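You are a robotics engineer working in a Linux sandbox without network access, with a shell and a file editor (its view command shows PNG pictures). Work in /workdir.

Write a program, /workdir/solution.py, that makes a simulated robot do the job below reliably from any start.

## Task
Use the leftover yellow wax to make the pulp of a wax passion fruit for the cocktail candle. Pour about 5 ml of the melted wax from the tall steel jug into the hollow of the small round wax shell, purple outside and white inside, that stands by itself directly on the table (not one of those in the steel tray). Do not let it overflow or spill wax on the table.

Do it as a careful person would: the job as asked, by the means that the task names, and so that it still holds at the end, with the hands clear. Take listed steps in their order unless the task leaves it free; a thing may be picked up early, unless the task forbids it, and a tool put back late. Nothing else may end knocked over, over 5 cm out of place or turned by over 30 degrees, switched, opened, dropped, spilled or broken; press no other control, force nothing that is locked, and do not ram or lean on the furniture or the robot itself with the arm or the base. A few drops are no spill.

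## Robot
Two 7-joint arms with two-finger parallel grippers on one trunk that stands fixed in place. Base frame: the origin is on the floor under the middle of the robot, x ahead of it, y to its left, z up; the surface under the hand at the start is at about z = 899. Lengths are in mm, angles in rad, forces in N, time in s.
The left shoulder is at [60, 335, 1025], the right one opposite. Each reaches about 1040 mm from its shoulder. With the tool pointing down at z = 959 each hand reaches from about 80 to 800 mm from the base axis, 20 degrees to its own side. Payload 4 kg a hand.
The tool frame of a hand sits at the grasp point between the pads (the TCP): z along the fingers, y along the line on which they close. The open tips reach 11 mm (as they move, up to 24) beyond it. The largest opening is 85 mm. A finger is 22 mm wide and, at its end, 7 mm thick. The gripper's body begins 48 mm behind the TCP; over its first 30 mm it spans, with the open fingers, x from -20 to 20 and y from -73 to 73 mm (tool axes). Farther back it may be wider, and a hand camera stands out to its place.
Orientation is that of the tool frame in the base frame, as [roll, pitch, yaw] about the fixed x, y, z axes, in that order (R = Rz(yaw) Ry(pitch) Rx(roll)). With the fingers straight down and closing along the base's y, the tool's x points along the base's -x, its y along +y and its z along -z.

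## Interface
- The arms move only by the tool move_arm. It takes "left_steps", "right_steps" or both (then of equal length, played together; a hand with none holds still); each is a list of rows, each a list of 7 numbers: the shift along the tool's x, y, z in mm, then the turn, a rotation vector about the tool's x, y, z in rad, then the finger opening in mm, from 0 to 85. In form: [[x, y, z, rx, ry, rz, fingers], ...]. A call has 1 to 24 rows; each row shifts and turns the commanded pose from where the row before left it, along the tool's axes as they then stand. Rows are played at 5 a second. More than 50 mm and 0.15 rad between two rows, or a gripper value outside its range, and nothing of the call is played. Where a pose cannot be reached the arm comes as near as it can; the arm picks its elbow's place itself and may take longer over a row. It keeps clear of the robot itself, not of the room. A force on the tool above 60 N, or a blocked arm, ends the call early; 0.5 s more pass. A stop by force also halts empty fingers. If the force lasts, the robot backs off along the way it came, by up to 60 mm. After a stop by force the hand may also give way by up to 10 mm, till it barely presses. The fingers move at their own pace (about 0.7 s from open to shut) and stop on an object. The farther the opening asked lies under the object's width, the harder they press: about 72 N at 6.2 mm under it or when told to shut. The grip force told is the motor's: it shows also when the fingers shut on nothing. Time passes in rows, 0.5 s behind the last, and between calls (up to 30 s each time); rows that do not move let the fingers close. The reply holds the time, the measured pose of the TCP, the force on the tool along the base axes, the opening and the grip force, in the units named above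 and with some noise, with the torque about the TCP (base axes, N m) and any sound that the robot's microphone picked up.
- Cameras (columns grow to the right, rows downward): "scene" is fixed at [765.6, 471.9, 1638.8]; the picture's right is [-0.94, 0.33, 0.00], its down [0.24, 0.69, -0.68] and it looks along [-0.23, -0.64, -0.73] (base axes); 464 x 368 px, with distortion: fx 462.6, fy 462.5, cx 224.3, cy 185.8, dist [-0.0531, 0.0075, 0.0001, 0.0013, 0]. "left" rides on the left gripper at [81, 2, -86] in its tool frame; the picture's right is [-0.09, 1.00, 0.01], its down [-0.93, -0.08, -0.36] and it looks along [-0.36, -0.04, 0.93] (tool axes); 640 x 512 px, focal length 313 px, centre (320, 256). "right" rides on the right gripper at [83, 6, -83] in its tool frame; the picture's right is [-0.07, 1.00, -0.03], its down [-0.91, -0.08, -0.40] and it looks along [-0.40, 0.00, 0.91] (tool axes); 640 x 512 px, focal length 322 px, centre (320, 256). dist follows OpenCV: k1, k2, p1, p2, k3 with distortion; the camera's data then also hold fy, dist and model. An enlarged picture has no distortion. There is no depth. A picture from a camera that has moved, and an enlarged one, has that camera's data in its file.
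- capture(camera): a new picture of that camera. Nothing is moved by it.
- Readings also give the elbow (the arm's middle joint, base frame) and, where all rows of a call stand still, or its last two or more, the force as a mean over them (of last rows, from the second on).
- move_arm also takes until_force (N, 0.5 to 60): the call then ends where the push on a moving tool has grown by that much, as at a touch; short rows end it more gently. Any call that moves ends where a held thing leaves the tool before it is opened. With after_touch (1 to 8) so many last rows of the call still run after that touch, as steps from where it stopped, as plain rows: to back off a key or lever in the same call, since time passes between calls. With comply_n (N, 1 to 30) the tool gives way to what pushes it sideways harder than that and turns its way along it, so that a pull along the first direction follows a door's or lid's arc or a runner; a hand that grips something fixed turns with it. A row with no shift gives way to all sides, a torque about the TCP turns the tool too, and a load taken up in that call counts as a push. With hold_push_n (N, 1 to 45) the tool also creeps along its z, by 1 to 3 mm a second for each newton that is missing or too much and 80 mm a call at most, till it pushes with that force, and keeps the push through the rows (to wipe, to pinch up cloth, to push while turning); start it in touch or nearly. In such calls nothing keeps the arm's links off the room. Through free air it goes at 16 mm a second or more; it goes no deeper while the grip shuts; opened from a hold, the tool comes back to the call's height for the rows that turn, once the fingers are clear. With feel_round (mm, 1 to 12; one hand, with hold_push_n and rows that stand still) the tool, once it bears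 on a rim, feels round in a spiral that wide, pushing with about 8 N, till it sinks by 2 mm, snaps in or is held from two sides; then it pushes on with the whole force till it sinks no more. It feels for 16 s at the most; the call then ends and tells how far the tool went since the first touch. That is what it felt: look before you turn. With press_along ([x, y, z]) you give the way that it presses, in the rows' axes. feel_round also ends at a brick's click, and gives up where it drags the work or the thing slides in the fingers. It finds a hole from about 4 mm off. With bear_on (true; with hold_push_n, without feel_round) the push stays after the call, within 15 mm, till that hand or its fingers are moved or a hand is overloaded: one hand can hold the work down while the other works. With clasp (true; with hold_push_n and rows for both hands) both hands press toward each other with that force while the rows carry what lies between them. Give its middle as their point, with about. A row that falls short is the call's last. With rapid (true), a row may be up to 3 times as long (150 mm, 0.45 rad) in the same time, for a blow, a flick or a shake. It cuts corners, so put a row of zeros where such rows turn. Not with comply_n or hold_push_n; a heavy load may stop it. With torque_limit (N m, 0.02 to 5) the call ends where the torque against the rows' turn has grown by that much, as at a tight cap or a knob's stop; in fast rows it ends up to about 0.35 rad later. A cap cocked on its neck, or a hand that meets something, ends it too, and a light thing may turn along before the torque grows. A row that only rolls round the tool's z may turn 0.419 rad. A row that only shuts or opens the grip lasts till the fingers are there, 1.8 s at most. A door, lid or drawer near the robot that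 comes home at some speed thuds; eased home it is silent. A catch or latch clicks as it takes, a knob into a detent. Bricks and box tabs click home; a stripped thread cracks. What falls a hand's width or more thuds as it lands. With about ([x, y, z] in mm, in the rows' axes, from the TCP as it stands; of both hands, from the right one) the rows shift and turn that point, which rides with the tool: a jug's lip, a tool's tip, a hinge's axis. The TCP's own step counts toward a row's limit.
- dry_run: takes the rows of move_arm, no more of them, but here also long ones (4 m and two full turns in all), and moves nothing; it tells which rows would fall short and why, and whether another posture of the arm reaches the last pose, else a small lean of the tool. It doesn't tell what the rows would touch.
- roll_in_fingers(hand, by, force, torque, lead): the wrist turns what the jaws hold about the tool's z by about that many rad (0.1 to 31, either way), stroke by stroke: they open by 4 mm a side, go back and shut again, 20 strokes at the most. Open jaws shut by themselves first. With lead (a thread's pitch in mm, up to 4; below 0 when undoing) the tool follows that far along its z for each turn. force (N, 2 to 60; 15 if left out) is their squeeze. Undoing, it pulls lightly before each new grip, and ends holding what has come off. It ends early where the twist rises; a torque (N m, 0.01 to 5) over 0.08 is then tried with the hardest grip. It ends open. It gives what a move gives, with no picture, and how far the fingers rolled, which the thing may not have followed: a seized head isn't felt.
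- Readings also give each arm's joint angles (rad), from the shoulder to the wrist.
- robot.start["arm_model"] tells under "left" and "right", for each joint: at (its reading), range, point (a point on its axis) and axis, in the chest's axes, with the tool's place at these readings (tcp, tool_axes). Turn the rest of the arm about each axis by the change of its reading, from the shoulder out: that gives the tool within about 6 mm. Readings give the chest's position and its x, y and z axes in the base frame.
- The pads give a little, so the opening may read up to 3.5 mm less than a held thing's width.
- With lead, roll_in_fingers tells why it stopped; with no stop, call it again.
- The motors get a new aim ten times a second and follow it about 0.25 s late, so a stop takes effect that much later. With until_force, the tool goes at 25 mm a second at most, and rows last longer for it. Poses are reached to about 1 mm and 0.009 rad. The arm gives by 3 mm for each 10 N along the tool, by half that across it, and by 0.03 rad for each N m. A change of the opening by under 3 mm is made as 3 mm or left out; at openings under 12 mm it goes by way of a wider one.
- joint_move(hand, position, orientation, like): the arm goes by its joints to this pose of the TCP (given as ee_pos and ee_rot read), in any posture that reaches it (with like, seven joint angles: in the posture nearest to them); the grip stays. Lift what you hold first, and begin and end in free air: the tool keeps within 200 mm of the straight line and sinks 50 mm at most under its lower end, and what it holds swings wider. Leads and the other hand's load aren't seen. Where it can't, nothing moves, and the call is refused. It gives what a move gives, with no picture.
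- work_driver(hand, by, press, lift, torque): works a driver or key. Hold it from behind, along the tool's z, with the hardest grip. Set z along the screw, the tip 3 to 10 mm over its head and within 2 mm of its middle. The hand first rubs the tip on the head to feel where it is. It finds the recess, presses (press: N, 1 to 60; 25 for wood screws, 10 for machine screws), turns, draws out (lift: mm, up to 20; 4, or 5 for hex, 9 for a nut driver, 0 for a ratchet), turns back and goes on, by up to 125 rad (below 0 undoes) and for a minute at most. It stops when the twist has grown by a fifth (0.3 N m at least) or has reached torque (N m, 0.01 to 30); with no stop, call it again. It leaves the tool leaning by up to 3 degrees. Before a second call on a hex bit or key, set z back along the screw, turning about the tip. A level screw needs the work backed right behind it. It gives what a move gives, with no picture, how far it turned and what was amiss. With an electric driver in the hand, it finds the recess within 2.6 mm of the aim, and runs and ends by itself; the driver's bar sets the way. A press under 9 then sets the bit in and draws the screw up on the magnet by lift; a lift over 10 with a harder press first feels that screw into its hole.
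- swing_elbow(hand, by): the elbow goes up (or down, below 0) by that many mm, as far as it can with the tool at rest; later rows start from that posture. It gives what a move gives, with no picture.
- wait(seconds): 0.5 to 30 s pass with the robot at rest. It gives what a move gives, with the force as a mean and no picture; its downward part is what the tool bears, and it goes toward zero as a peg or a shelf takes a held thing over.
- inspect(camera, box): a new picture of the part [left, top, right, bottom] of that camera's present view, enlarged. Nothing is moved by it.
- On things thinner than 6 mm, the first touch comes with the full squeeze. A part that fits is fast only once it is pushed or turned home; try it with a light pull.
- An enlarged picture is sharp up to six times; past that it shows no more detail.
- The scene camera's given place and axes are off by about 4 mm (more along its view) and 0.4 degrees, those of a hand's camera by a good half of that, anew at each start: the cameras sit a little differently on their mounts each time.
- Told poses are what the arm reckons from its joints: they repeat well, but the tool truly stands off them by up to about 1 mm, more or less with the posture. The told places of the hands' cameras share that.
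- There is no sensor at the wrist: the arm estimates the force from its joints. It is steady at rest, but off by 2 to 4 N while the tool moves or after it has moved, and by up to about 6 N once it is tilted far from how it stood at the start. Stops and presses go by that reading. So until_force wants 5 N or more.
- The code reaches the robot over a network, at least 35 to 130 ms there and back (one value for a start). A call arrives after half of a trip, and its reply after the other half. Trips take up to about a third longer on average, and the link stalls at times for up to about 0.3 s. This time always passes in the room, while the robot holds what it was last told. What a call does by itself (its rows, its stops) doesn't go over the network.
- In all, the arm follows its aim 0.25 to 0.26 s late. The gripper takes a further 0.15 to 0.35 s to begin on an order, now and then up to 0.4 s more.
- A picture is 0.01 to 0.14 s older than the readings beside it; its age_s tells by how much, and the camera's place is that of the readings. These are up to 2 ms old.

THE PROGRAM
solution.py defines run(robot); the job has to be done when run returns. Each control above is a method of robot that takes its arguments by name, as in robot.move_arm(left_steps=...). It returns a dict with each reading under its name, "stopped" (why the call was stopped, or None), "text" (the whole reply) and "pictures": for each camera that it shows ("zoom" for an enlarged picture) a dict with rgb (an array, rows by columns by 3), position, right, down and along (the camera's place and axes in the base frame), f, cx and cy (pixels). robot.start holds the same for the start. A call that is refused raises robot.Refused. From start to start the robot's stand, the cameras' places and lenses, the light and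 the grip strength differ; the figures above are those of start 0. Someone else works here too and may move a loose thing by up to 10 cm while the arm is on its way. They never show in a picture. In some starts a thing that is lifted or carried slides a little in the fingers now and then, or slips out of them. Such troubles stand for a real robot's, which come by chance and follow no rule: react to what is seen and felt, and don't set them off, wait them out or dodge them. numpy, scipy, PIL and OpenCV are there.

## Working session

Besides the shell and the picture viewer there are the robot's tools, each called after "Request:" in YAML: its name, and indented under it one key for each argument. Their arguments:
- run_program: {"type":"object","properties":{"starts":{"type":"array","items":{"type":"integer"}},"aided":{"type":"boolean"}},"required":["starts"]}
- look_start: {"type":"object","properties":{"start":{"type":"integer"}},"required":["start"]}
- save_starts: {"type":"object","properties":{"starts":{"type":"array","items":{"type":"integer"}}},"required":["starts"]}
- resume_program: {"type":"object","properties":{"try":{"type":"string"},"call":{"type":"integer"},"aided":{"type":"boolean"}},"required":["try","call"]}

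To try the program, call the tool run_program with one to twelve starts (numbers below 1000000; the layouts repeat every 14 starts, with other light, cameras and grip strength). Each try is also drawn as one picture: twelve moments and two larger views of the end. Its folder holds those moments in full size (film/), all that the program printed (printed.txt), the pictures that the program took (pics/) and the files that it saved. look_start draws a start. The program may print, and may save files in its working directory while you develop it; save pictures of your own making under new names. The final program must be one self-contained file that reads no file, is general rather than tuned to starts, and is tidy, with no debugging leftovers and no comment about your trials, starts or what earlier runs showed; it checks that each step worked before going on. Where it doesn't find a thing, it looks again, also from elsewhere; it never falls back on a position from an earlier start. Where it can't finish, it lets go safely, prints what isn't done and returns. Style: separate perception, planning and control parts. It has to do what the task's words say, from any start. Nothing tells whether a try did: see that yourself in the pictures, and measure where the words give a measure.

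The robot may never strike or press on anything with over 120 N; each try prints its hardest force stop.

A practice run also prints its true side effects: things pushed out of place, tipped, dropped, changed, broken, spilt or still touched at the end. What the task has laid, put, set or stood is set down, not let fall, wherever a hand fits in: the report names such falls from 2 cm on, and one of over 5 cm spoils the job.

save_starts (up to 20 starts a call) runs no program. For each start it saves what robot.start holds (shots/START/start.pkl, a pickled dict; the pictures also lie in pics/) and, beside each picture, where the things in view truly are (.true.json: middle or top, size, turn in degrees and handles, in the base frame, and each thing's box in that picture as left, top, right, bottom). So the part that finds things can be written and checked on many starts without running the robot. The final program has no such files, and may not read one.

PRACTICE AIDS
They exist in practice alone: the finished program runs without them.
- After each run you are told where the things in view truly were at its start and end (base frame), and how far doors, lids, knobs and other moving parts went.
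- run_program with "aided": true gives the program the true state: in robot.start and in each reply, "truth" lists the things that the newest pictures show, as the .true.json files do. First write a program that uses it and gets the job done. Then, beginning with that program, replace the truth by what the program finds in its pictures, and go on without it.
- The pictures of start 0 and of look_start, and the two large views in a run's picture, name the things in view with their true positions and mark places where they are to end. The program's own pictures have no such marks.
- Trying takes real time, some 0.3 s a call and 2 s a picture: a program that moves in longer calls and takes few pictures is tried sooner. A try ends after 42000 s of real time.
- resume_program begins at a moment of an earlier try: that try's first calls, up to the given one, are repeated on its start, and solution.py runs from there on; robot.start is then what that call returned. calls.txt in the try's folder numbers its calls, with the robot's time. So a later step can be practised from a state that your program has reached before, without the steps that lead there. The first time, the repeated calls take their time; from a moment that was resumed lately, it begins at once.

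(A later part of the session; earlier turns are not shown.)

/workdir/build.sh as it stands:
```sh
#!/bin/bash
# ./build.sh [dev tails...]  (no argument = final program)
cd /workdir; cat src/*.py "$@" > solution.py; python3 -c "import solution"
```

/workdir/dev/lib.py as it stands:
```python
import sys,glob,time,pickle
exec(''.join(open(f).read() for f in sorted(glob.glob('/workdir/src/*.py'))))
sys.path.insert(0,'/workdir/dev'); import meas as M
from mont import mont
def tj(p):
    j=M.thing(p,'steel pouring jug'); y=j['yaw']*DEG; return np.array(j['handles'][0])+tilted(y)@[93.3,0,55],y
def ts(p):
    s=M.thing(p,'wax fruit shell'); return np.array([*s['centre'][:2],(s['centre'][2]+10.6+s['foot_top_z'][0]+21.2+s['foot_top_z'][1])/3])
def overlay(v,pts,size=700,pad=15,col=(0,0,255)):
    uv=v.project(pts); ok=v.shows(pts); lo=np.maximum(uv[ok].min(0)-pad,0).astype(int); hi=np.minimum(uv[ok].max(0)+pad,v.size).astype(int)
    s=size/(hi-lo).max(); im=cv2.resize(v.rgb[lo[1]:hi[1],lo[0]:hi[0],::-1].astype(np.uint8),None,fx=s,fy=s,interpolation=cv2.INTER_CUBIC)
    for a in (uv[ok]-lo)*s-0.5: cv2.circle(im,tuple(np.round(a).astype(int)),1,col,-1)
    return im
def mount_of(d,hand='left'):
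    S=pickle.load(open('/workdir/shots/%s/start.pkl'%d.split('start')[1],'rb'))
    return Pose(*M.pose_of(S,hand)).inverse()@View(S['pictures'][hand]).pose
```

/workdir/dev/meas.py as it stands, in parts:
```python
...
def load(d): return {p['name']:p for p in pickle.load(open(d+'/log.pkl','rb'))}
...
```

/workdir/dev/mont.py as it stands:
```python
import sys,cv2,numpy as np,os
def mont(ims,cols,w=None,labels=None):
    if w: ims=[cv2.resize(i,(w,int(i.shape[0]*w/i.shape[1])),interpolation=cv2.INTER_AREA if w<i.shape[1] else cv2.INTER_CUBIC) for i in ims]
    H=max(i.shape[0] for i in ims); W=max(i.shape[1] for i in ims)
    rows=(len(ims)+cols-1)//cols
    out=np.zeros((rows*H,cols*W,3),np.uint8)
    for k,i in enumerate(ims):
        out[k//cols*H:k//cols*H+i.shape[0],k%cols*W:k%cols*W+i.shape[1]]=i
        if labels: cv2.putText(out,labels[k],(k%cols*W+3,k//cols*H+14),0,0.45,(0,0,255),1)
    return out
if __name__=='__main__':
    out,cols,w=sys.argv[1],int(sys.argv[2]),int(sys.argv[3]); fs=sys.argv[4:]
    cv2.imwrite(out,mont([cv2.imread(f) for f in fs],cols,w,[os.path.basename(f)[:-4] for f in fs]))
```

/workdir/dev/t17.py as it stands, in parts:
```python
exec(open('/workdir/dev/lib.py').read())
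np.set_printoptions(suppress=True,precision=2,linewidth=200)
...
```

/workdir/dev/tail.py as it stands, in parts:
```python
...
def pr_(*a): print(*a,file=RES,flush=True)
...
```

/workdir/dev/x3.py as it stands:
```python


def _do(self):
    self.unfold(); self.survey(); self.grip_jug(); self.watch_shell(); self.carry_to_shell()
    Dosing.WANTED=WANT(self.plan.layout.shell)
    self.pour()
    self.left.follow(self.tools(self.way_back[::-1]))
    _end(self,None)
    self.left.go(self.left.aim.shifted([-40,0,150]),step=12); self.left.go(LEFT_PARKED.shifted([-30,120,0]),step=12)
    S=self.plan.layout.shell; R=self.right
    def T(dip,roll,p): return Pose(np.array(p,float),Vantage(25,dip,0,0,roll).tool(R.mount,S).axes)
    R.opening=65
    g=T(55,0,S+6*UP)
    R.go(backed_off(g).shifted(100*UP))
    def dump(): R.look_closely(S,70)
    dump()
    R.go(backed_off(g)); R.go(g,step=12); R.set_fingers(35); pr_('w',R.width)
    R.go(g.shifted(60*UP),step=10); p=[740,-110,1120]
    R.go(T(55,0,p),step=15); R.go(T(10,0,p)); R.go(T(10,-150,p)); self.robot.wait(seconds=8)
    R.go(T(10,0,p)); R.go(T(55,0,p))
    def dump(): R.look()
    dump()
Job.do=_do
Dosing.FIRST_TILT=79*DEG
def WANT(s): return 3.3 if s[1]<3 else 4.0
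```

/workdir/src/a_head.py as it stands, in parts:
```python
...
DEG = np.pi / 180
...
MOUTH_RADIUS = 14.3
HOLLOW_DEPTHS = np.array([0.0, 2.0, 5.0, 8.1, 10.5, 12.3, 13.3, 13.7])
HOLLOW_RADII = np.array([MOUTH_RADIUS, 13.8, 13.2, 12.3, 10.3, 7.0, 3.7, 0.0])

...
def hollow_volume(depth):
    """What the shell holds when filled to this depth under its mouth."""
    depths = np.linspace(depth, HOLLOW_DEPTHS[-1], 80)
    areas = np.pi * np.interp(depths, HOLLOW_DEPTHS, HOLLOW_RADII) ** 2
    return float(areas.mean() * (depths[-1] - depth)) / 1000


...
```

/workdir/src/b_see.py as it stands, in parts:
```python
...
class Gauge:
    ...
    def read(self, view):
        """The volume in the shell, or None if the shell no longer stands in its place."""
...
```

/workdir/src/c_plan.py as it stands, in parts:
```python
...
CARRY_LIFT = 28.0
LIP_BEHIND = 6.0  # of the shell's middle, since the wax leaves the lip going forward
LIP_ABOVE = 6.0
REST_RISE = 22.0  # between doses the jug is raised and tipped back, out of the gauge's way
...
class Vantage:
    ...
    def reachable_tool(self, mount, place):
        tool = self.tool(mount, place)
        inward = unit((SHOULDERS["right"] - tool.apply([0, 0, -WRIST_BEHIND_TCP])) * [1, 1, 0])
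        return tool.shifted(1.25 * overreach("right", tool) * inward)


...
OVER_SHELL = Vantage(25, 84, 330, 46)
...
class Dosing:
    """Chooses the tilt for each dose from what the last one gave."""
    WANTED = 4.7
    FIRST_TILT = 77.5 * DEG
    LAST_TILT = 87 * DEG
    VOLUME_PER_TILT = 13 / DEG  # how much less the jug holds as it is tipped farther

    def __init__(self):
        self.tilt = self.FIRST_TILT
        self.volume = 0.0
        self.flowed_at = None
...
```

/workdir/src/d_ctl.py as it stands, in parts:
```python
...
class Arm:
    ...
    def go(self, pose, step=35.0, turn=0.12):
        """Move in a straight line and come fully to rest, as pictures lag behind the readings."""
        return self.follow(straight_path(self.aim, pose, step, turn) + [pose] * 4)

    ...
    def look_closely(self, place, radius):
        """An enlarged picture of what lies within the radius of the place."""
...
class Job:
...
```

View /workdir/view/a.png

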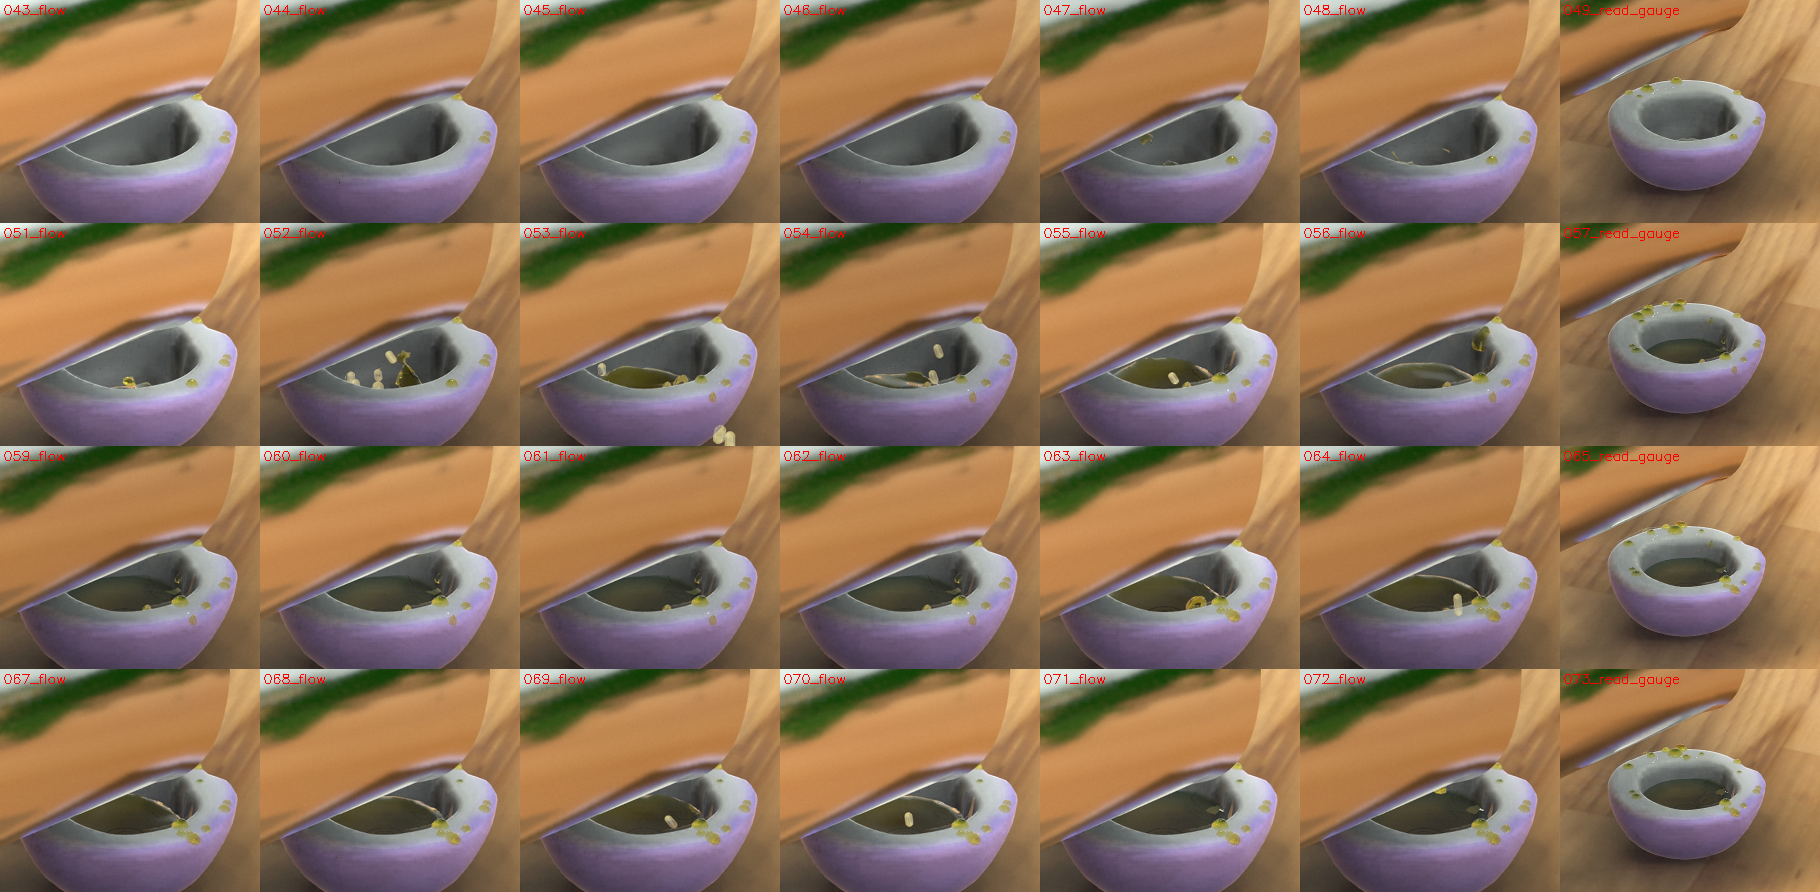

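```bash
cd /workdir; grep -n -i "above\|behind\|HGT\|lip" dev/ex8.py | head -8; python3 - <<'E'
import pickle,cv2,sys,glob,re,numpy as np
sys.path.insert(0,'dev')
from mont import mont
ims=[];N=[]
for d in sorted(glob.glob('runs/01[037]_*')):
    L=pickle.load(open(d+'/log.pkl','rb'))
    if isinstance(L,dict): L=[dict(p,name=k) for k,p in L.items()]
    L=[p for p in L if re.match(r'p\d\d|.*read_gauge',p['name'])]
    if L: ims.append(L[-1]['rgb'][:,:,::-1].copy()); N.append(d[5:]+' %d'%len(L))
cv2.imwrite('view/a.png',mont(ims,5,290,N))
E
```

```text
38:        lip0=O+Rj@LIP+15*Z
39:        def at(lip,y,t):
40:            Rj=jugR(y,t); return lip+Rj@(G-LIP),Rj@GR
42:        lip1=C-BACK*u+HIGH*Z
44:            lip=lip1.copy(); lip[2]=max(lip1[2],T+8+155*np.cos(D(t))-8.5*np.sin(D(t)))
45:            return at(lip,psi,D(t))
48:            a=min(1,k/30); lip=lip0+(lip1-lip0)*a; b=D(70)*k/40
49:            lip[2]=max(lip1[2],T+15+155*np.cos(b)-8.5*np.sin(b))
```

View /workdir/view/a.png

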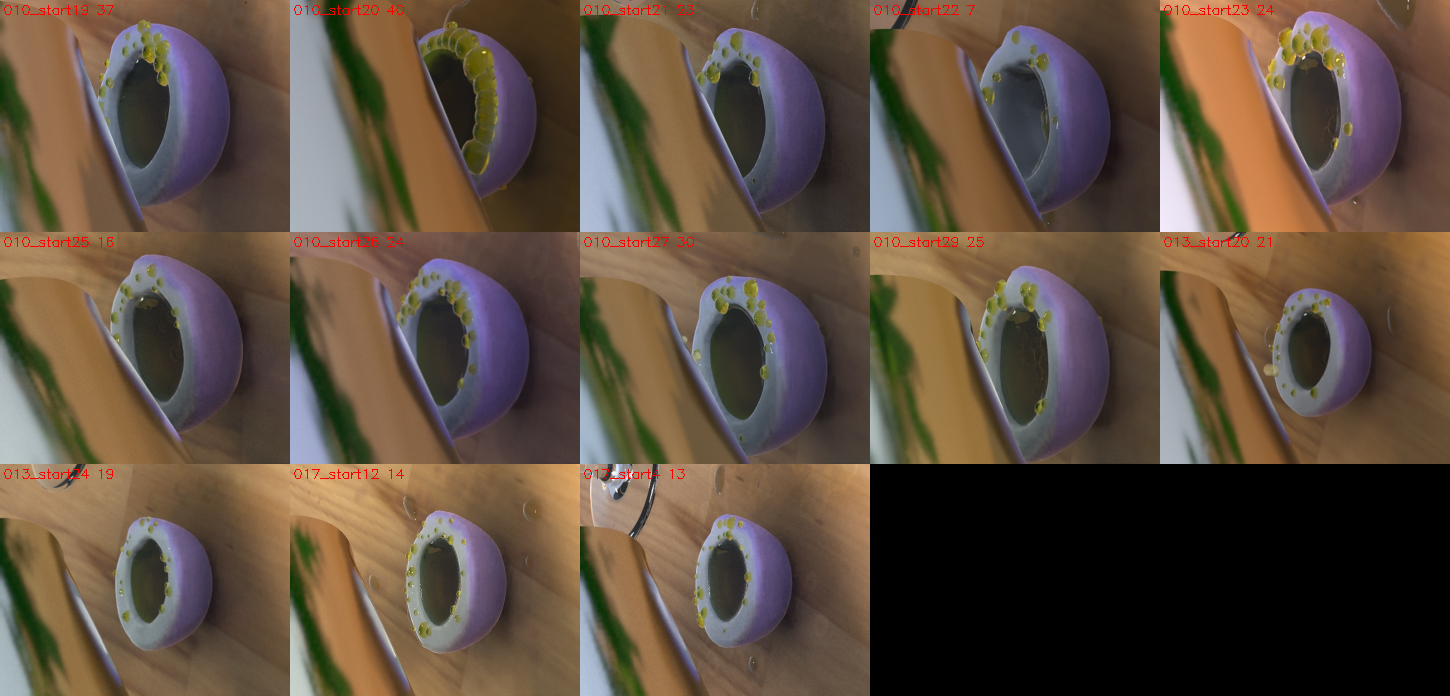

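```bash
cd /workdir && python3 - <<'E'
exec(open('dev/lib.py').read())
old=[hollow_volume(d) for d in (0,2,4,6,8,10,12,12.9)]
s=open('src/a_head.py').read()
s=s.replace("[0.0, 2.0, 5.0, 8.1, 10.5, 12.3, 13.3, 13.7]","[0.0, 2.0, 5.0, 8.0, 11.0, 13.5, 15.4, 16.4]").replace("13.8, 13.2, 12.3, 10.3, 7.0, 3.7, 0.0","13.9, 13.4, 12.8, 11.8, 9.7, 6.0, 0.0")
open('src/a_head.py','w').write(s)
exec(open('dev/lib.py').read())
print(np.round(old,2),np.round([hollow_volume(d) for d in (0,2,4,6,8,10,12,12.9)],2))
s=open('src/c_plan.py').read()
s=s.replace("LIP_ABOVE = 6.0","LIP_ABOVE = 9.0").replace("LIP_BEHIND = 6.0","LIP_BEHIND = 7.5").replace("WANTED = 4.7","WANTED = 5.0")
open('src/c_plan.py','w').write(s)
E
cat > dev/x4.py <<'E'


def WANT(s): return 0.3 if s[1]>60 else 5.0
E
./build.sh dev/tail.py dev/x3.py dev/x4.py
```

```text
[6.01 4.78 3.62 2.53 1.54 0.7  0.15 0.03] [7.35 6.1  4.92 3.8  2.74 1.77 0.91 0.6 ]
```

Request:
run_program:
  starts: [11,7,9,13]
  aided: true

```text
start 11: the program ran to its end; ended at 205 s after 99 calls; force stops 0; side effects: shell was pushed out of place; pot is still touched; shell is still touched; something was spilt; picture: runs/020_start11/film.png
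truly, at the start (base frame, mm): steel pouring jug middle [668.0, -31.0, 981.0], turned 41.0 degrees; wax fruit shell middle [754.0, 78.0, 914.0], turned -111.0 degrees; waxy teaspoon middle [563.0, -247.0, 911.0], turned 28.0 degrees
truly, at the end (base frame, mm): steel pouring jug middle [536.0, 397.0, 1164.0], turned 45.0 degrees; wax fruit shell middle [741.0, -108.0, 1103.0], turned -111.0 degrees; garland stem middle [901.0, -103.0, 928.0], turned to 0.0 degrees (shut 0.0, open 70.0); garland stem middle [903.0, -181.0, 933.0], turned to -0.0 degrees (shut 0.0, open 70.0); garland stem middle [904.0, -32.0, 934.0], turned to -0.0 degrees (shut 0.0, open 70.0); garland stem middle [894.0, -246.0, 928.0], turned to 0.6 degrees (shut 0.0, open 70.0); silk flower garland middle [893.0, 43.0, 928.0], turned -89.0 degrees; waxy teaspoon middle [563.0, -247.0, 911.0], turned 28.0 degrees; garland stem middle [907.0, -332.0, 935.0], turned to -0.0 degrees (shut 0.0, open 70.0); garland stem middle [900.0, 120.0, 932.0], turned to 0.0 degrees (shut 0.0, open 70.0); cardboard wick holder middle [844.0, 213.0, 1070.0], turned -66.0 degrees; kitchen scale tare button middle [536.0, 551.0, 922.0], slid to -0.0 (shut 0.0, open 2.0); cocktail glass candle middle [842.0, 212.0, 1006.0], turned -66.0 degrees; kitchen scale middle [637.0, 562.0, 912.0], turned -117.0 degrees; garland stem middle [909.0, -409.0, 928.0], turned to -0.0 degrees (shut 0.0, open 70.0); garland stem middle [892.0, 203.0, 929.0], turned to 0.3 degrees (shut 0.0, open 70.0)
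truly, parts that move: kitchen scale tare button slides from 0 (shut) to 2 (open) mm: -0 at the start, -0 to -0 on the way, -0 at the end; garland stem turns from 0 (shut) to 70 (open) degrees: -0 at the start, -0 to -0 on the way, -0 at the end; garland stem turns from 0 (shut) to 70 (open) degrees: 0 at the start, 0 to 0 on the way, 0 at the end; garland stem turns from 0 (shut) to 70 (open) degrees: 0 at the start, 0 to 0 on the way, 0 at the end; garland stem turns from 0 (shut) to 70 (open) degrees: -0 at the start, -0 to -0 on the way, -0 at the end; garland stem turns from 0 (shut) to 70 (open) degrees: 0.6 at the start, 0.6 to 0.6 on the way, 0.6 at the end; garland stem turns from 0 (shut) to 70 (open) degrees: 0.3 at the start, 0.3 to 0.3 on the way, 0.3 at the end; garland stem turns from 0 (shut) to 70 (open) degrees: 0 at the start, 0 to 0 on the way, 0 at the end
Poured about 1.1 ml of wax into the shell and put the jug back.

start 7: the program ran to its end; ended at 236 s after 121 calls; force stops 0; side effects: spilled 5 ml or g; shell was pushed out of place; pot is still touched; shell is still touched; something was spilt; picture: runs/020_start7/film.png
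truly, at the start (base frame, mm): steel pouring jug middle [675.0, -77.0, 975.0], turned 19.0 degrees; wax fruit shell middle [769.0, -6.0, 908.0], turned -95.0 degrees; waxy teaspoon middle [632.0, -291.0, 905.0], turned -36.0 degrees; kitchen scale tare button middle [514.0, 412.0, 917.0], slid to -0.0 (shut 0.0, open 2.0); trivet middle [586.0, -549.0, 907.0], turned -64.0 degrees
truly, at the end (base frame, mm): steel pouring jug middle [532.0, 401.0, 1169.0], turned 43.0 degrees; wax fruit shell middle [740.0, -111.0, 1103.0], turned -108.0 degrees; cardboard wick holder middle [813.0, 104.0, 1064.0], turned -135.0 degrees; cocktail glass candle middle [811.0, 105.0, 1001.0], turned -135.0 degrees; garland stem middle [917.0, -113.0, 929.0], turned to 0.0 degrees (shut 0.0, open 70.0); garland stem middle [911.0, -186.0, 924.0], turned to 0.1 degrees (shut 0.0, open 70.0); silk flower garland middle [906.0, -34.0, 924.0], turned -91.0 degrees; kitchen scale tare button middle [514.0, 412.0, 917.0], slid to -0.0 (shut 0.0, open 2.0); garland stem middle [911.0, -268.0, 929.0], turned to 0.0 degrees (shut 0.0, open 70.0); waxy teaspoon middle [632.0, -291.0, 905.0], turned -36.0 degrees; garland stem middle [916.0, 47.0, 927.0], turned to 0.0 degrees (shut 0.0, open 70.0); kitchen scale middle [606.0, 457.0, 907.0], turned -97.0 degrees; garland stem middle [899.0, -336.0, 924.0], turned to 0.6 degrees (shut 0.0, open 70.0); garland stem middle [911.0, 134.0, 924.0], turned to 0.5 degrees (shut 0.0, open 70.0); garland stem middle [911.0, -427.0, 931.0], turned to 0.0 degrees (shut 0.0, open 70.0); garland stem middle [924.0, 219.0, 923.0], turned to 0.0 degrees (shut 0.0, open 70.0)
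truly, parts that move: kitchen scale tare button slides from 0 (shut) to 2 (open) mm: -0 at the start, -0 to -0 on the way, -0 at the end; garland stem turns from 0 (shut) to 70 (open) degrees: 0 at the start, 0 to 0 on the way, 0 at the end; garland stem turns from 0 (shut) to 70 (open) degrees: 0.1 at the start, 0.1 to 0.1 on the way, 0.1 at the end; garland stem turns from 0 (shut) to 70 (open) degrees: 0 at the start, 0 to 0 on the way, 0 at the end; garland stem turns from 0 (shut) to 70 (open) degrees: 0 at the start, 0 to 0 on the way, 0 at the end; garland stem turns from 0 (shut) to 70 (open) degrees: 0.5 at the start, 0.5 to 0.5 on the way, 0.5 at the end; garland stem turns from 0 (shut) to 70 (open) degrees: 0.6 at the start, 0.6 to 0.6 on the way, 0.6 at the end; garland stem turns from 0 (shut) to 70 (open) degrees: 0 at the start, 0 to 0 on the way, 0 at the end
Poured about 5.0 ml of wax into the shell and put the jug back.

start 9: the program ran to its end; ended at 247 s after 129 calls; force stops 0; side effects: spilled 6 ml or g; shell was pushed out of place; pot is still touched; shell is still touched; something was spilt; picture: runs/020_start9/film.png
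truly, at the start (base frame, mm): steel pouring jug middle [689.0, -66.0, 976.0], turned 25.0 degrees; wax fruit shell middle [778.0, 11.0, 909.0], turned -108.0 degrees; waxy teaspoon middle [620.0, -216.0, 906.0], turned -5.0 degrees; kitchen scale tare button middle [499.0, 444.0, 918.0], slid to -0.0 (shut 0.0, open 2.0); kitchen scale middle [580.0, 506.0, 908.0], turned -85.0 degrees
truly, at the end (base frame, mm): steel pouring jug middle [543.0, 390.0, 1167.0], turned 45.0 degrees; wax fruit shell middle [739.0, -111.0, 1103.0], turned -109.0 degrees; garland stem middle [918.0, -104.0, 931.0], turned to 0.0 degrees (shut 0.0, open 70.0); waxy teaspoon middle [620.0, -216.0, 906.0], turned -5.0 degrees; garland stem middle [909.0, -178.0, 925.0], turned to 0.2 degrees (shut 0.0, open 70.0); silk flower garland middle [912.0, -24.0, 925.0], turned -94.0 degrees; cardboard wick holder middle [867.0, 145.0, 1065.0], turned -63.0 degrees; garland stem middle [905.0, -261.0, 930.0], turned to 0.0 degrees (shut 0.0, open 70.0); cocktail glass candle middle [866.0, 143.0, 1001.0], turned -63.0 degrees; garland stem middle [926.0, 58.0, 928.0], turned to 0.0 degrees (shut 0.0, open 70.0); garland stem middle [889.0, -329.0, 925.0], turned to 0.6 degrees (shut 0.0, open 70.0); garland stem middle [924.0, 146.0, 926.0], turned to 0.5 degrees (shut 0.0, open 70.0); garland stem middle [896.0, -421.0, 932.0], turned to 0.0 degrees (shut 0.0, open 70.0); garland stem middle [942.0, 232.0, 924.0], turned to 0.0 degrees (shut 0.0, open 70.0)
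truly, parts that move: kitchen scale tare button slides from 0 (shut) to 2 (open) mm: -0 at the start, -0 to -0 on the way, -0 at the end; garland stem turns from 0 (shut) to 70 (open) degrees: 0 at the start, 0 to 0 on the way, 0 at the end; garland stem turns from 0 (shut) to 70 (open) degrees: 0.2 at the start, 0.2 to 0.2 on the way, 0.2 at the end; garland stem turns from 0 (shut) to 70 (open) degrees: 0 at the start, 0 to 0 on the way, 0 at the end; garland stem turns from 0 (shut) to 70 (open) degrees: 0 at the start, 0 to 0 on the way, 0 at the end; garland stem turns from 0 (shut) to 70 (open) degrees: 0.5 at the start, 0.5 to 0.5 on the way, 0.5 at the end; garland stem turns from 0 (shut) to 70 (open) degrees: 0.6 at the start, 0.6 to 0.6 on the way, 0.6 at the end; garland stem turns from 0 (shut) to 70 (open) degrees: 0 at the start, 0 to 0 on the way, 0 at the end
Poured about 5.4 ml of wax into the shell and put the jug back.

start 13: the program ran to its end; ended at 213 s after 101 calls; force stops 0; side effects: spilled 5 ml or g; shell was pushed out of place; pot is still touched; shell is still touched; something was spilt; picture: runs/020_start13/film.png
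truly, at the start (base frame, mm): steel pouring jug middle [671.0, -44.0, 968.0], turned 56.0 degrees; wax fruit shell middle [754.0, 32.0, 901.0], turned -77.0 degrees; waxy teaspoon middle [552.0, -171.0, 897.0], turned 32.0 degrees; trivet middle [538.0, -500.0, 899.0], turned -118.0 degrees
truly, at the end (base frame, mm): steel pouring jug middle [546.0, 388.0, 1165.0], turned 45.0 degrees; wax fruit shell middle [736.0, -113.0, 1111.0], turned -80.0 degrees; garland stem middle [892.0, -141.0, 916.0], turned to 0.1 degrees (shut 0.0, open 70.0); garland stem middle [898.0, -69.0, 921.0], turned to 0.0 degrees (shut 0.0, open 70.0); garland stem middle [891.0, -221.0, 921.0], turned to -0.0 degrees (shut 0.0, open 70.0); silk flower garland middle [888.0, 8.0, 916.0], turned -91.0 degrees; waxy teaspoon middle [552.0, -171.0, 897.0], turned 32.0 degrees; garland stem middle [879.0, -288.0, 916.0], turned to 0.6 degrees (shut 0.0, open 70.0); garland stem middle [898.0, 88.0, 919.0], turned to 0.0 degrees (shut 0.0, open 70.0); cardboard wick holder middle [841.0, 206.0, 1057.0], turned -141.0 degrees; cocktail glass candle middle [839.0, 207.0, 993.0], turned -141.0 degrees; garland stem middle [890.0, -376.0, 923.0], turned to 0.0 degrees (shut 0.0, open 70.0); garland stem middle [893.0, 173.0, 917.0], turned to 0.4 degrees (shut 0.0, open 70.0); garland stem middle [890.0, -455.0, 916.0], turned to -0.0 degrees (shut 0.0, open 70.0)
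truly, parts that move: garland stem turns from 0 (shut) to 70 (open) degrees: 0 at the start, 0 to 0 on the way, 0 at the end; garland stem turns from 0 (shut) to 70 (open) degrees: 0.1 at the start, 0.1 to 0.1 on the way, 0.1 at the end; garland stem turns from 0 (shut) to 70 (open) degrees: 0 at the start, 0 to 0 on the way, 0 at the end; garland stem turns from 0 (shut) to 70 (open) degrees: -0 at the start, -0 to -0 on the way, -0 at the end; garland stem turns from 0 (shut) to 70 (open) degrees: 0.4 at the start, 0.4 to 0.4 on the way, 0.4 at the end; garland stem turns from 0 (shut) to 70 (open) degrees: 0.6 at the start, 0.6 to 0.6 on the way, 0.6 at the end; garland stem turns from 0 (shut) to 70 (open) degrees: 0 at the start, 0 to 0 on the way, 0 at the end; garland stem turns from 0 (shut) to 70 (open) degrees: -0.4 at the start, -0.4 to -0.4 on the way, -0.4 at the end
Poured about 4.8 ml of wax into the shell and put the jug back.
```

```bash
cd /workdir && python3 dev/sum.py '_end|dump' runs/020*
```

```text
## runs/020_start11
  P(10) 81.80:0.00
  slide [0.11, 0.08, -4.55, -0.09, 0.99, -0.06]  0.51 
  P(3) 82.10:0.00 82.45:1.07
  END 1.110417577300547 t148
## runs/020_start13
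  P(13) 80.40:0.00 80.75:1.45 80.64:2.69 80.57:3.16 80.68:3.69 80.75:4.24 80.74:4.64 80.75:4.81
  END 4.806476582197834 t154
## runs/020_start7
  P(8) 81.10:0.00
  slide [-1.2, -0.04, -2.23, -0.04, 0.8, -0.7]  0.52 
  P(5) 81.40:0.00 81.75:0.77 81.79:1.68 81.80:2.84
  slide [-1.22, -0.02, -7.85, -0.06, 0.78, -0.69]  0.52 
  P(5) 81.35:2.84 81.56:3.21 81.68:3.58 81.81:4.02 81.86:5.04
  END 4.749290615811596 t178
## runs/020_start9
  P(4) 79.70:0.00
  slide [0.25, 0.06, 0.37, 0.02, 0.16, 0.48]  0.51 
  P(16) 82.10:0.00 82.45:1.41 82.35:2.69 82.27:3.21 82.36:3.64 82.47:3.91 82.58:4.58 82.52:4.58 82.61:5.45
  END 5.386807363499382 t190
```

View /workdir/view/a.png

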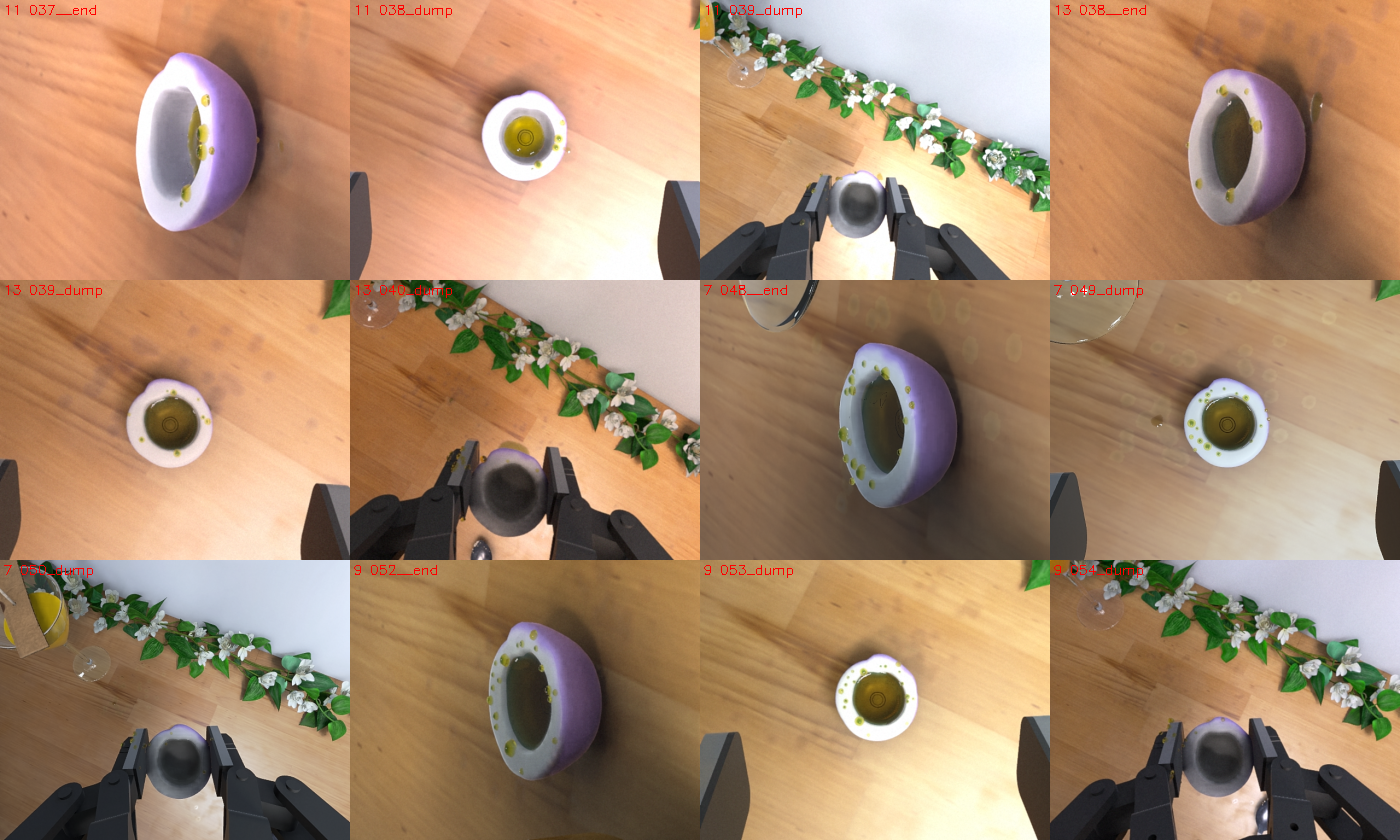

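```bash
cd /workdir
cat > dev/x5.py <<'E'


_do0=Job.do
def _do(self):
    def top(): 
        self.right.go(OVER_SHELL.reachable_tool(self.right.mount,self.plan.layout.shell))
        self.right.look_closely(self.plan.layout.shell,65)
    _do0(self); top()
Job.do=_do
_sv=Job.survey
def _survey(self):
    global LIP_ABOVE,LIP_BEHIND
    _sv(self)
    k=int(abs(self.robot.start['pictures']['left']['position'][0])*1000)%len(VAR)
    LIP_ABOVE,LIP_BEHIND=VAR[k]; pr_('>> variant',VAR[k])
Job.survey=_survey
Dosing.FIRST_TILT=79*DEG
E
cat > dev/x4.py <<'E'
VAR=[(5,7.5)]
E
./build.sh dev/tail.py dev/x5.py dev/x4.py
```

```text
(no output)
```

Request:
run_program:
  starts: [42,43,44,45]
  aided: true

```text
start 42: the program ran to its end; ended at 212 s after 124 calls; force stops 0; side effects: none; picture: runs/021_start42/film.png
truly, at the start (base frame, mm): steel pouring jug middle [689.0, -47.0, 977.0], turned 52.0 degrees; wax fruit shell middle [800.0, 28.0, 910.0], turned -103.0 degrees; waxy teaspoon middle [649.0, -209.0, 905.0], turned 34.0 degrees; cardboard wick holder middle [785.0, 199.0, 1066.0], turned -130.0 degrees; cocktail glass candle middle [782.0, 200.0, 1002.0], turned -130.0 degrees; kitchen scale tare button middle [603.0, 412.0, 918.0], slid to -0.0 (shut 0.0, open 2.0); trivet middle [544.0, -532.0, 909.0], turned -85.0 degrees
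truly, at the end (base frame, mm): steel pouring jug middle [691.0, -44.0, 977.0], turned 54.0 degrees; wax fruit shell middle [800.0, 28.0, 910.0], turned -103.0 degrees; cardboard wick holder middle [785.0, 199.0, 1066.0], turned -130.0 degrees; cocktail glass candle middle [782.0, 200.0, 1002.0], turned -130.0 degrees; silk flower garland middle [920.0, -6.0, 925.0], turned -93.0 degrees; garland stem middle [933.0, 75.0, 929.0], turned to 0.0 degrees (shut 0.0, open 70.0); garland stem middle [927.0, -86.0, 931.0], turned to 0.0 degrees (shut 0.0, open 70.0); garland stem middle [930.0, 163.0, 926.0], turned to 0.5 degrees (shut 0.0, open 70.0); garland stem middle [919.0, -159.0, 925.0], turned to 0.2 degrees (shut 0.0, open 70.0); waxy teaspoon middle [649.0, -209.0, 905.0], turned 34.0 degrees; garland stem middle [946.0, 248.0, 924.0], turned to 0.0 degrees (shut 0.0, open 70.0); garland stem middle [916.0, -241.0, 931.0], turned to 0.0 degrees (shut 0.0, open 70.0); garland stem middle [902.0, -310.0, 925.0], turned to 0.6 degrees (shut 0.0, open 70.0); garland stem middle [944.0, 349.0, 929.0], turned to -0.4 degrees (shut 0.0, open 70.0)
truly, parts that move: kitchen scale tare button slides from 0 (shut) to 2 (open) mm: -0 at the start, -0 to -0 on the way, -0 at the end; garland stem turns from 0 (shut) to 70 (open) degrees: 0 at the start, 0 to 0 on the way, 0 at the end; garland stem turns from 0 (shut) to 70 (open) degrees: 0.2 at the start, 0.2 to 0.2 on the way, 0.2 at the end; garland stem turns from 0 (shut) to 70 (open) degrees: 0 at the start, 0 to 0 on the way, 0 at the end; garland stem turns from 0 (shut) to 70 (open) degrees: 0 at the start, 0 to 0 on the way, 0 at the end; garland stem turns from 0 (shut) to 70 (open) degrees: 0.5 at the start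, 0.5 to 0.5 on the way, 0.5 at the end; garland stem turns from 0 (shut) to 70 (open) degrees: 0.6 at the start, 0.6 to 0.6 on the way, 0.6 at the end; garland stem turns from 0 (shut) to 70 (open) degrees: 0 at the start, 0 to 0 on the way, 0 at the end
Poured about 5.3 ml of wax into the shell and put the jug back.

start 43: the program ran to its end; ended at 234 s after 138 calls; force stops 0; side effects: none; picture: runs/021_start43/film.png
truly, at the start (base frame, mm): steel pouring jug middle [747.0, -44.0, 981.0], turned 44.0 degrees; wax fruit shell middle [846.0, 33.0, 914.0], turned -111.0 degrees; kitchen scale tare button middle [588.0, 404.0, 923.0], slid to -0.0 (shut 0.0, open 2.0)
truly, at the end (base frame, mm): steel pouring jug middle [754.0, -49.0, 981.0], turned 40.0 degrees; wax fruit shell middle [846.0, 33.0, 914.0], turned -111.0 degrees; cardboard wick holder middle [883.0, 260.0, 1070.0], turned -80.0 degrees; silk flower garland middle [982.0, 10.0, 929.0], turned -89.0 degrees; garland stem middle [989.0, 88.0, 932.0], turned to 0.0 degrees (shut 0.0, open 70.0); cocktail glass candle middle [881.0, 259.0, 1006.0], turned -80.0 degrees; garland stem middle [994.0, -66.0, 934.0], turned to -0.0 degrees (shut 0.0, open 70.0); garland stem middle [981.0, 171.0, 929.0], turned to 0.4 degrees (shut 0.0, open 70.0); garland stem middle [991.0, -136.0, 928.0], turned to 0.0 degrees (shut 0.0, open 70.0); waxy teaspoon middle [731.0, -215.0, 910.0], turned 9.0 degrees; garland stem middle [991.0, 253.0, 928.0], turned to 0.0 degrees (shut 0.0, open 70.0); garland stem middle [993.0, -214.0, 934.0], turned to -0.0 degrees (shut 0.0, open 70.0); garland stem middle [983.0, -280.0, 928.0], turned to 0.6 degrees (shut 0.0, open 70.0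); kitchen scale middle [640.0, 492.0, 913.0], turned -63.0 degrees; garland stem middle [983.0, 349.0, 932.0], turned to -0.4 degrees (shut 0.0, open 70.0)
truly, parts that move: kitchen scale tare button slides from 0 (shut) to 2 (open) mm: -0 at the start, -0 to -0 on the way, -0 at the end; garland stem turns from 0 (shut) to 70 (open) degrees: -0 at the start, -0 to -0 on the way, -0 at the end; garland stem turns from 0 (shut) to 70 (open) degrees: 0 at the start, 0 to 0 on the way, 0 at the end; garland stem turns from 0 (shut) to 70 (open) degrees: 0 at the start, 0 to 0 on the way, 0 at the end; garland stem turns from 0 (shut) to 70 (open) degrees: -0 at the start, -0 to -0 on the way, -0 at the end; garland stem turns from 0 (shut) to 70 (open) degrees: 0.4 at the start, 0.4 to 0.4 on the way, 0.4 at the end; garland stem turns from 0 (shut) to 70 (open) degrees: 0.6 at the start, 0.6 to 0.6 on the way, 0.6 at the end; garland stem turns from 0 (shut) to 70 (open) degrees: 0 at the start, 0 to 0 on the way, 0 at the end
Poured about 4.9 ml of wax into the shell and put the jug back.

start 44: the program ran to its end; ended at 190 s after 108 calls; force stops 0; side effects: none; picture: runs/021_start44/film.png
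truly, at the start (base frame, mm): steel pouring jug middle [708.0, -60.0, 969.0], turned 22.0 degrees; wax fruit shell middle [808.0, 38.0, 902.0], turned -106.0 degrees; kitchen scale tare button middle [470.0, 513.0, 911.0], slid to -0.0 (shut 0.0, open 2.0); waxy teaspoon middle [593.0, -209.0, 899.0], turned -13.0 degrees; kitchen scale middle [571.0, 499.0, 901.0], turned -131.0 degrees
truly, at the end (base frame, mm): steel pouring jug middle [715.0, -61.0, 969.0], turned 19.0 degrees; wax fruit shell middle [808.0, 38.0, 902.0], turned -106.0 degrees; garland stem middle [926.0, -15.0, 922.0], turned to -0.0 degrees (shut 0.0, open 70.0); cardboard wick holder middle [857.0, 257.0, 1058.0], turned -137.0 degrees; silk flower garland middle [917.0, 60.0, 916.0], turned -92.0 degrees; garland stem middle [919.0, -85.0, 916.0], turned to 0.0 degrees (shut 0.0, open 70.0); cocktail glass candle middle [854.0, 258.0, 994.0], turned -137.0 degrees; garland stem middle [928.0, 137.0, 920.0], turned to 0.0 degrees (shut 0.0, open 70.0); garland stem middle [918.0, -163.0, 921.0], turned to -0.0 degrees (shut 0.0, open 70.0); garland stem middle [924.0, 219.0, 917.0], turned to 0.3 degrees (shut 0.0, open 70.0); garland stem middle [905.0, -227.0, 916.0], turned to 0.6 degrees (shut 0.0, open 70.0); garland stem middle [938.0, 300.0, 916.0], turned to 0.0 degrees (shut 0.0, open 70.0); waxy teaspoon middle [593.0, -209.0, 899.0], turned -13.0 degrees; kitchen scale middle [571.0, 499.0, 901.0], turned -131.0 degrees; garland stem middle [915.0, -313.0, 923.0], turned to -0.0 degrees (shut 0.0, open 70.0); garland stem middle [934.0, 395.0, 920.0], turned to -0.4 degrees (shut 0.0, open 70.0)
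truly, parts that move: kitchen scale tare button slides from 0 (shut) to 2 (open) mm: -0 at the start, -0 to -0 on the way, -0 at the end; garland stem turns from 0 (shut) to 70 (open) degrees: 0 at the start, 0 to 0 on the way, 0 at the end; garland stem turns from 0 (shut) to 70 (open) degrees: -0 at the start, -0 to -0 on the way, -0 at the end; garland stem turns from 0 (shut) to 70 (open) degrees: -0 at the start, -0 to -0 on the way, -0 at the end; garland stem turns from 0 (shut) to 70 (open) degrees: 0.6 at the start, 0.6 to 0.6 on the way, 0.6 at the end; garland stem turns from 0 (shut) to 70 (open) degrees: 0 at the start, 0 to 0 on the way, 0 at the end; garland stem turns from 0 (shut) to 70 (open) degrees: -0 at the start, -0 to -0 on the way, -0 at the end; garland stem turns from 0 (shut) to 70 (open) degrees: 0.3 at the start, 0.3 to 0.3 on the way, 0.3 at the end
Poured about 4.9 ml of wax into the shell and put the jug back.

start 45: the program ran to its end; ended at 191 s after 108 calls; force stops 0; side effects: none; picture: runs/021_start45/film.png
truly, at the start (base frame, mm): steel pouring jug middle [650.0, 13.0, 971.0], turned 20.0 degrees; wax fruit shell middle [760.0, 100.0, 904.0], turned -97.0 degrees; waxy teaspoon middle [583.0, -131.0, 901.0], turned -37.0 degrees; cardboard wick holder middle [789.0, 207.0, 1060.0], turned -123.0 degrees; cocktail glass candle middle [787.0, 208.0, 997.0], turned -123.0 degrees; kitchen scale tare button middle [446.0, 496.0, 913.0], slid to -0.0 (shut 0.0, open 2.0)
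truly, at the end (base frame, mm): steel pouring jug middle [650.0, 15.0, 971.0], turned 21.0 degrees; wax fruit shell middle [760.0, 100.0, 905.0], turned -97.0 degrees; cardboard wick holder middle [789.0, 207.0, 1060.0], turned -123.0 degrees; cocktail glass candle middle [787.0, 208.0, 997.0], turned -123.0 degrees; silk flower garland middle [892.0, 72.0, 920.0], turned -88.0 degrees; garland stem middle [898.0, 154.0, 924.0], turned to 0.0 degrees (shut 0.0, open 70.0); garland stem middle [906.0, -8.0, 926.0], turned to 0.0 degrees (shut 0.0, open 70.0); garland stem middle [888.0, 242.0, 921.0], turned to 0.5 degrees (shut 0.0, open 70.0); garland stem middle [905.0, -82.0, 920.0], turned to 0.2 degrees (shut 0.0, open 70.0); garland stem middle [897.0, 329.0, 919.0], turned to 0.0 degrees (shut 0.0, open 70.0); waxy teaspoon middle [583.0, -131.0, 901.0], turned -37.0 degrees; garland stem middle [908.0, -165.0, 926.0], turned to 0.0 degrees (shut 0.0, open 70.0); garland stem middle [900.0, -235.0, 920.0], turned to 0.6 degrees (shut 0.0, open 70.0); garland stem middle [887.0, 430.0, 924.0], turned to -0.5 degrees (shut 0.0, open 70.0)
truly, parts that move: kitchen scale tare button slides from 0 (shut) to 2 (open) mm: -0 at the start, -0 to -0 on the way, -0 at the end; garland stem turns from 0 (shut) to 70 (open) degrees: 0 at the start, 0 to 0 on the way, 0 at the end; garland stem turns from 0 (shut) to 70 (open) degrees: 0.2 at the start, 0.2 to 0.2 on the way, 0.2 at the end; garland stem turns from 0 (shut) to 70 (open) degrees: 0 at the start, 0 to 0 on the way, 0 at the end; garland stem turns from 0 (shut) to 70 (open) degrees: 0 at the start, 0 to 0 on the way, 0 at the end; garland stem turns from 0 (shut) to 70 (open) degrees: 0.5 at the start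, 0.5 to 0.5 on the way, 0.5 at the end; garland stem turns from 0 (shut) to 70 (open) degrees: 0.6 at the start, 0.6 to 0.6 on the way, 0.6 at the end; garland stem turns from 0 (shut) to 70 (open) degrees: 0 at the start, 0 to 0 on the way, 0 at the end
Poured about 5.1 ml of wax into the shell and put the jug back.
```

```bash
cd /workdir && python3 dev/sum.py '_top' runs/021*
```

```text
## runs/021_start42
  >> variant (5, 7.5)
  slide [-2.3, -0.01, 0.03, 0.04, 0.74, -0.19]  0.47 
  slide [-1.92, -0.05, -3.47, 0.0, 0.56, -0.19]  0.5 w
  P(6) 80.40:0.00
  slide [-1.99, 0.0, -6.82, -0.04, 0.37, -0.04]  0.49 
  P(5) 81.75:0.00
  slide [-2.19, -0.11, -9.97, -0.03, 0.37, 0.14]  0.47 
  P(3) 81.70:1.19 81.64:1.59 81.77:2.64
  slide [-2.14, -0.05, -13.67, -0.05, 0.66, -0.11]  0.48 
  P(7) 81.34:2.64 81.55:2.59 81.76:3.10 81.87:3.16 82.07:3.64 82.16:4.41 82.08:5.27
  slide [-2.62, -0.11, -17.04, -0.01, 2.12, -0.72]  0.44 
  END 5.036826178223209 t209
## runs/021_start43
  >> variant (5, 7.5)
  slide [-0.45, 0.09, -3.95, -0.02, 0.94, 0.32]  0.52 
  P(12) 81.80:0.00 82.15:1.07 82.12:1.45
  slide [-0.45, 0.04, -7.44, -0.05, 0.82, 0.32]  0.51 
  P(4) 81.85:2.19 81.89:2.69 81.99:3.26 82.07:3.96
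  slide [-0.65, 0.01, -13.72, -0.11, 1.14, 0.16]  0.5 w
  P(3) 81.67:3.96 81.83:3.96 81.98:4.30
  slide [-0.83, 0.09, -16.95, -0.11, 1.72, 0.12]  0.47 
  P(5) 81.61:4.30 81.72:4.47 81.77:4.52 81.85:4.75 81.89:4.86
  slide [-0.23, -0.22, -27.52, -0.18, 0.5, 2.68]  0.34 
  END 5.036826178223209 t231
## runs/021_start44
  >> variant (5, 7.5)
  slide [-1.23, 0.03, -6.07, -0.02, 0.61, -0.42]  0.47 
  P(2) 79.00:0.00
  slide [-1.19, 0.07, -12.48, -0.13, 1.03, -0.59]  0.47 
  P(8) 81.45:0.00
  slide [-1.15, 0.17, -15.79, -0.04, 1.07, -0.43]  0.45 
  P(7) 81.40:1.54 81.27:1.59 81.47:2.59 81.45:3.16 81.54:3.91 81.53:3.85 81.70:4.86
  slide [-2.02, 0.0, -14.66, -0.08, 1.81, -0.58]  0.43 
  slide [-2.09, 0.11, -22.02, -0.07, 3.53, 0.4]  0.36 
  END 4.978975083589725 t186
## runs/021_start45
  >> variant (5, 7.5)
  P(7) 80.75:0.00
  slide [-0.56, 0.0, -0.13, -0.12, -0.17, 0.49]  0.48 
  P(10) 81.05:0.00 81.40:0.99 81.39:1.45 81.50:2.54 81.46:2.69 81.64:3.26 81.72:3.69 81.82:4.35 81.77:5.09
  slide [-0.78, 0.1, 0.33, 0.01, 0.43, 0.15]  0.47 
  END 4.863732328287796 t187
```

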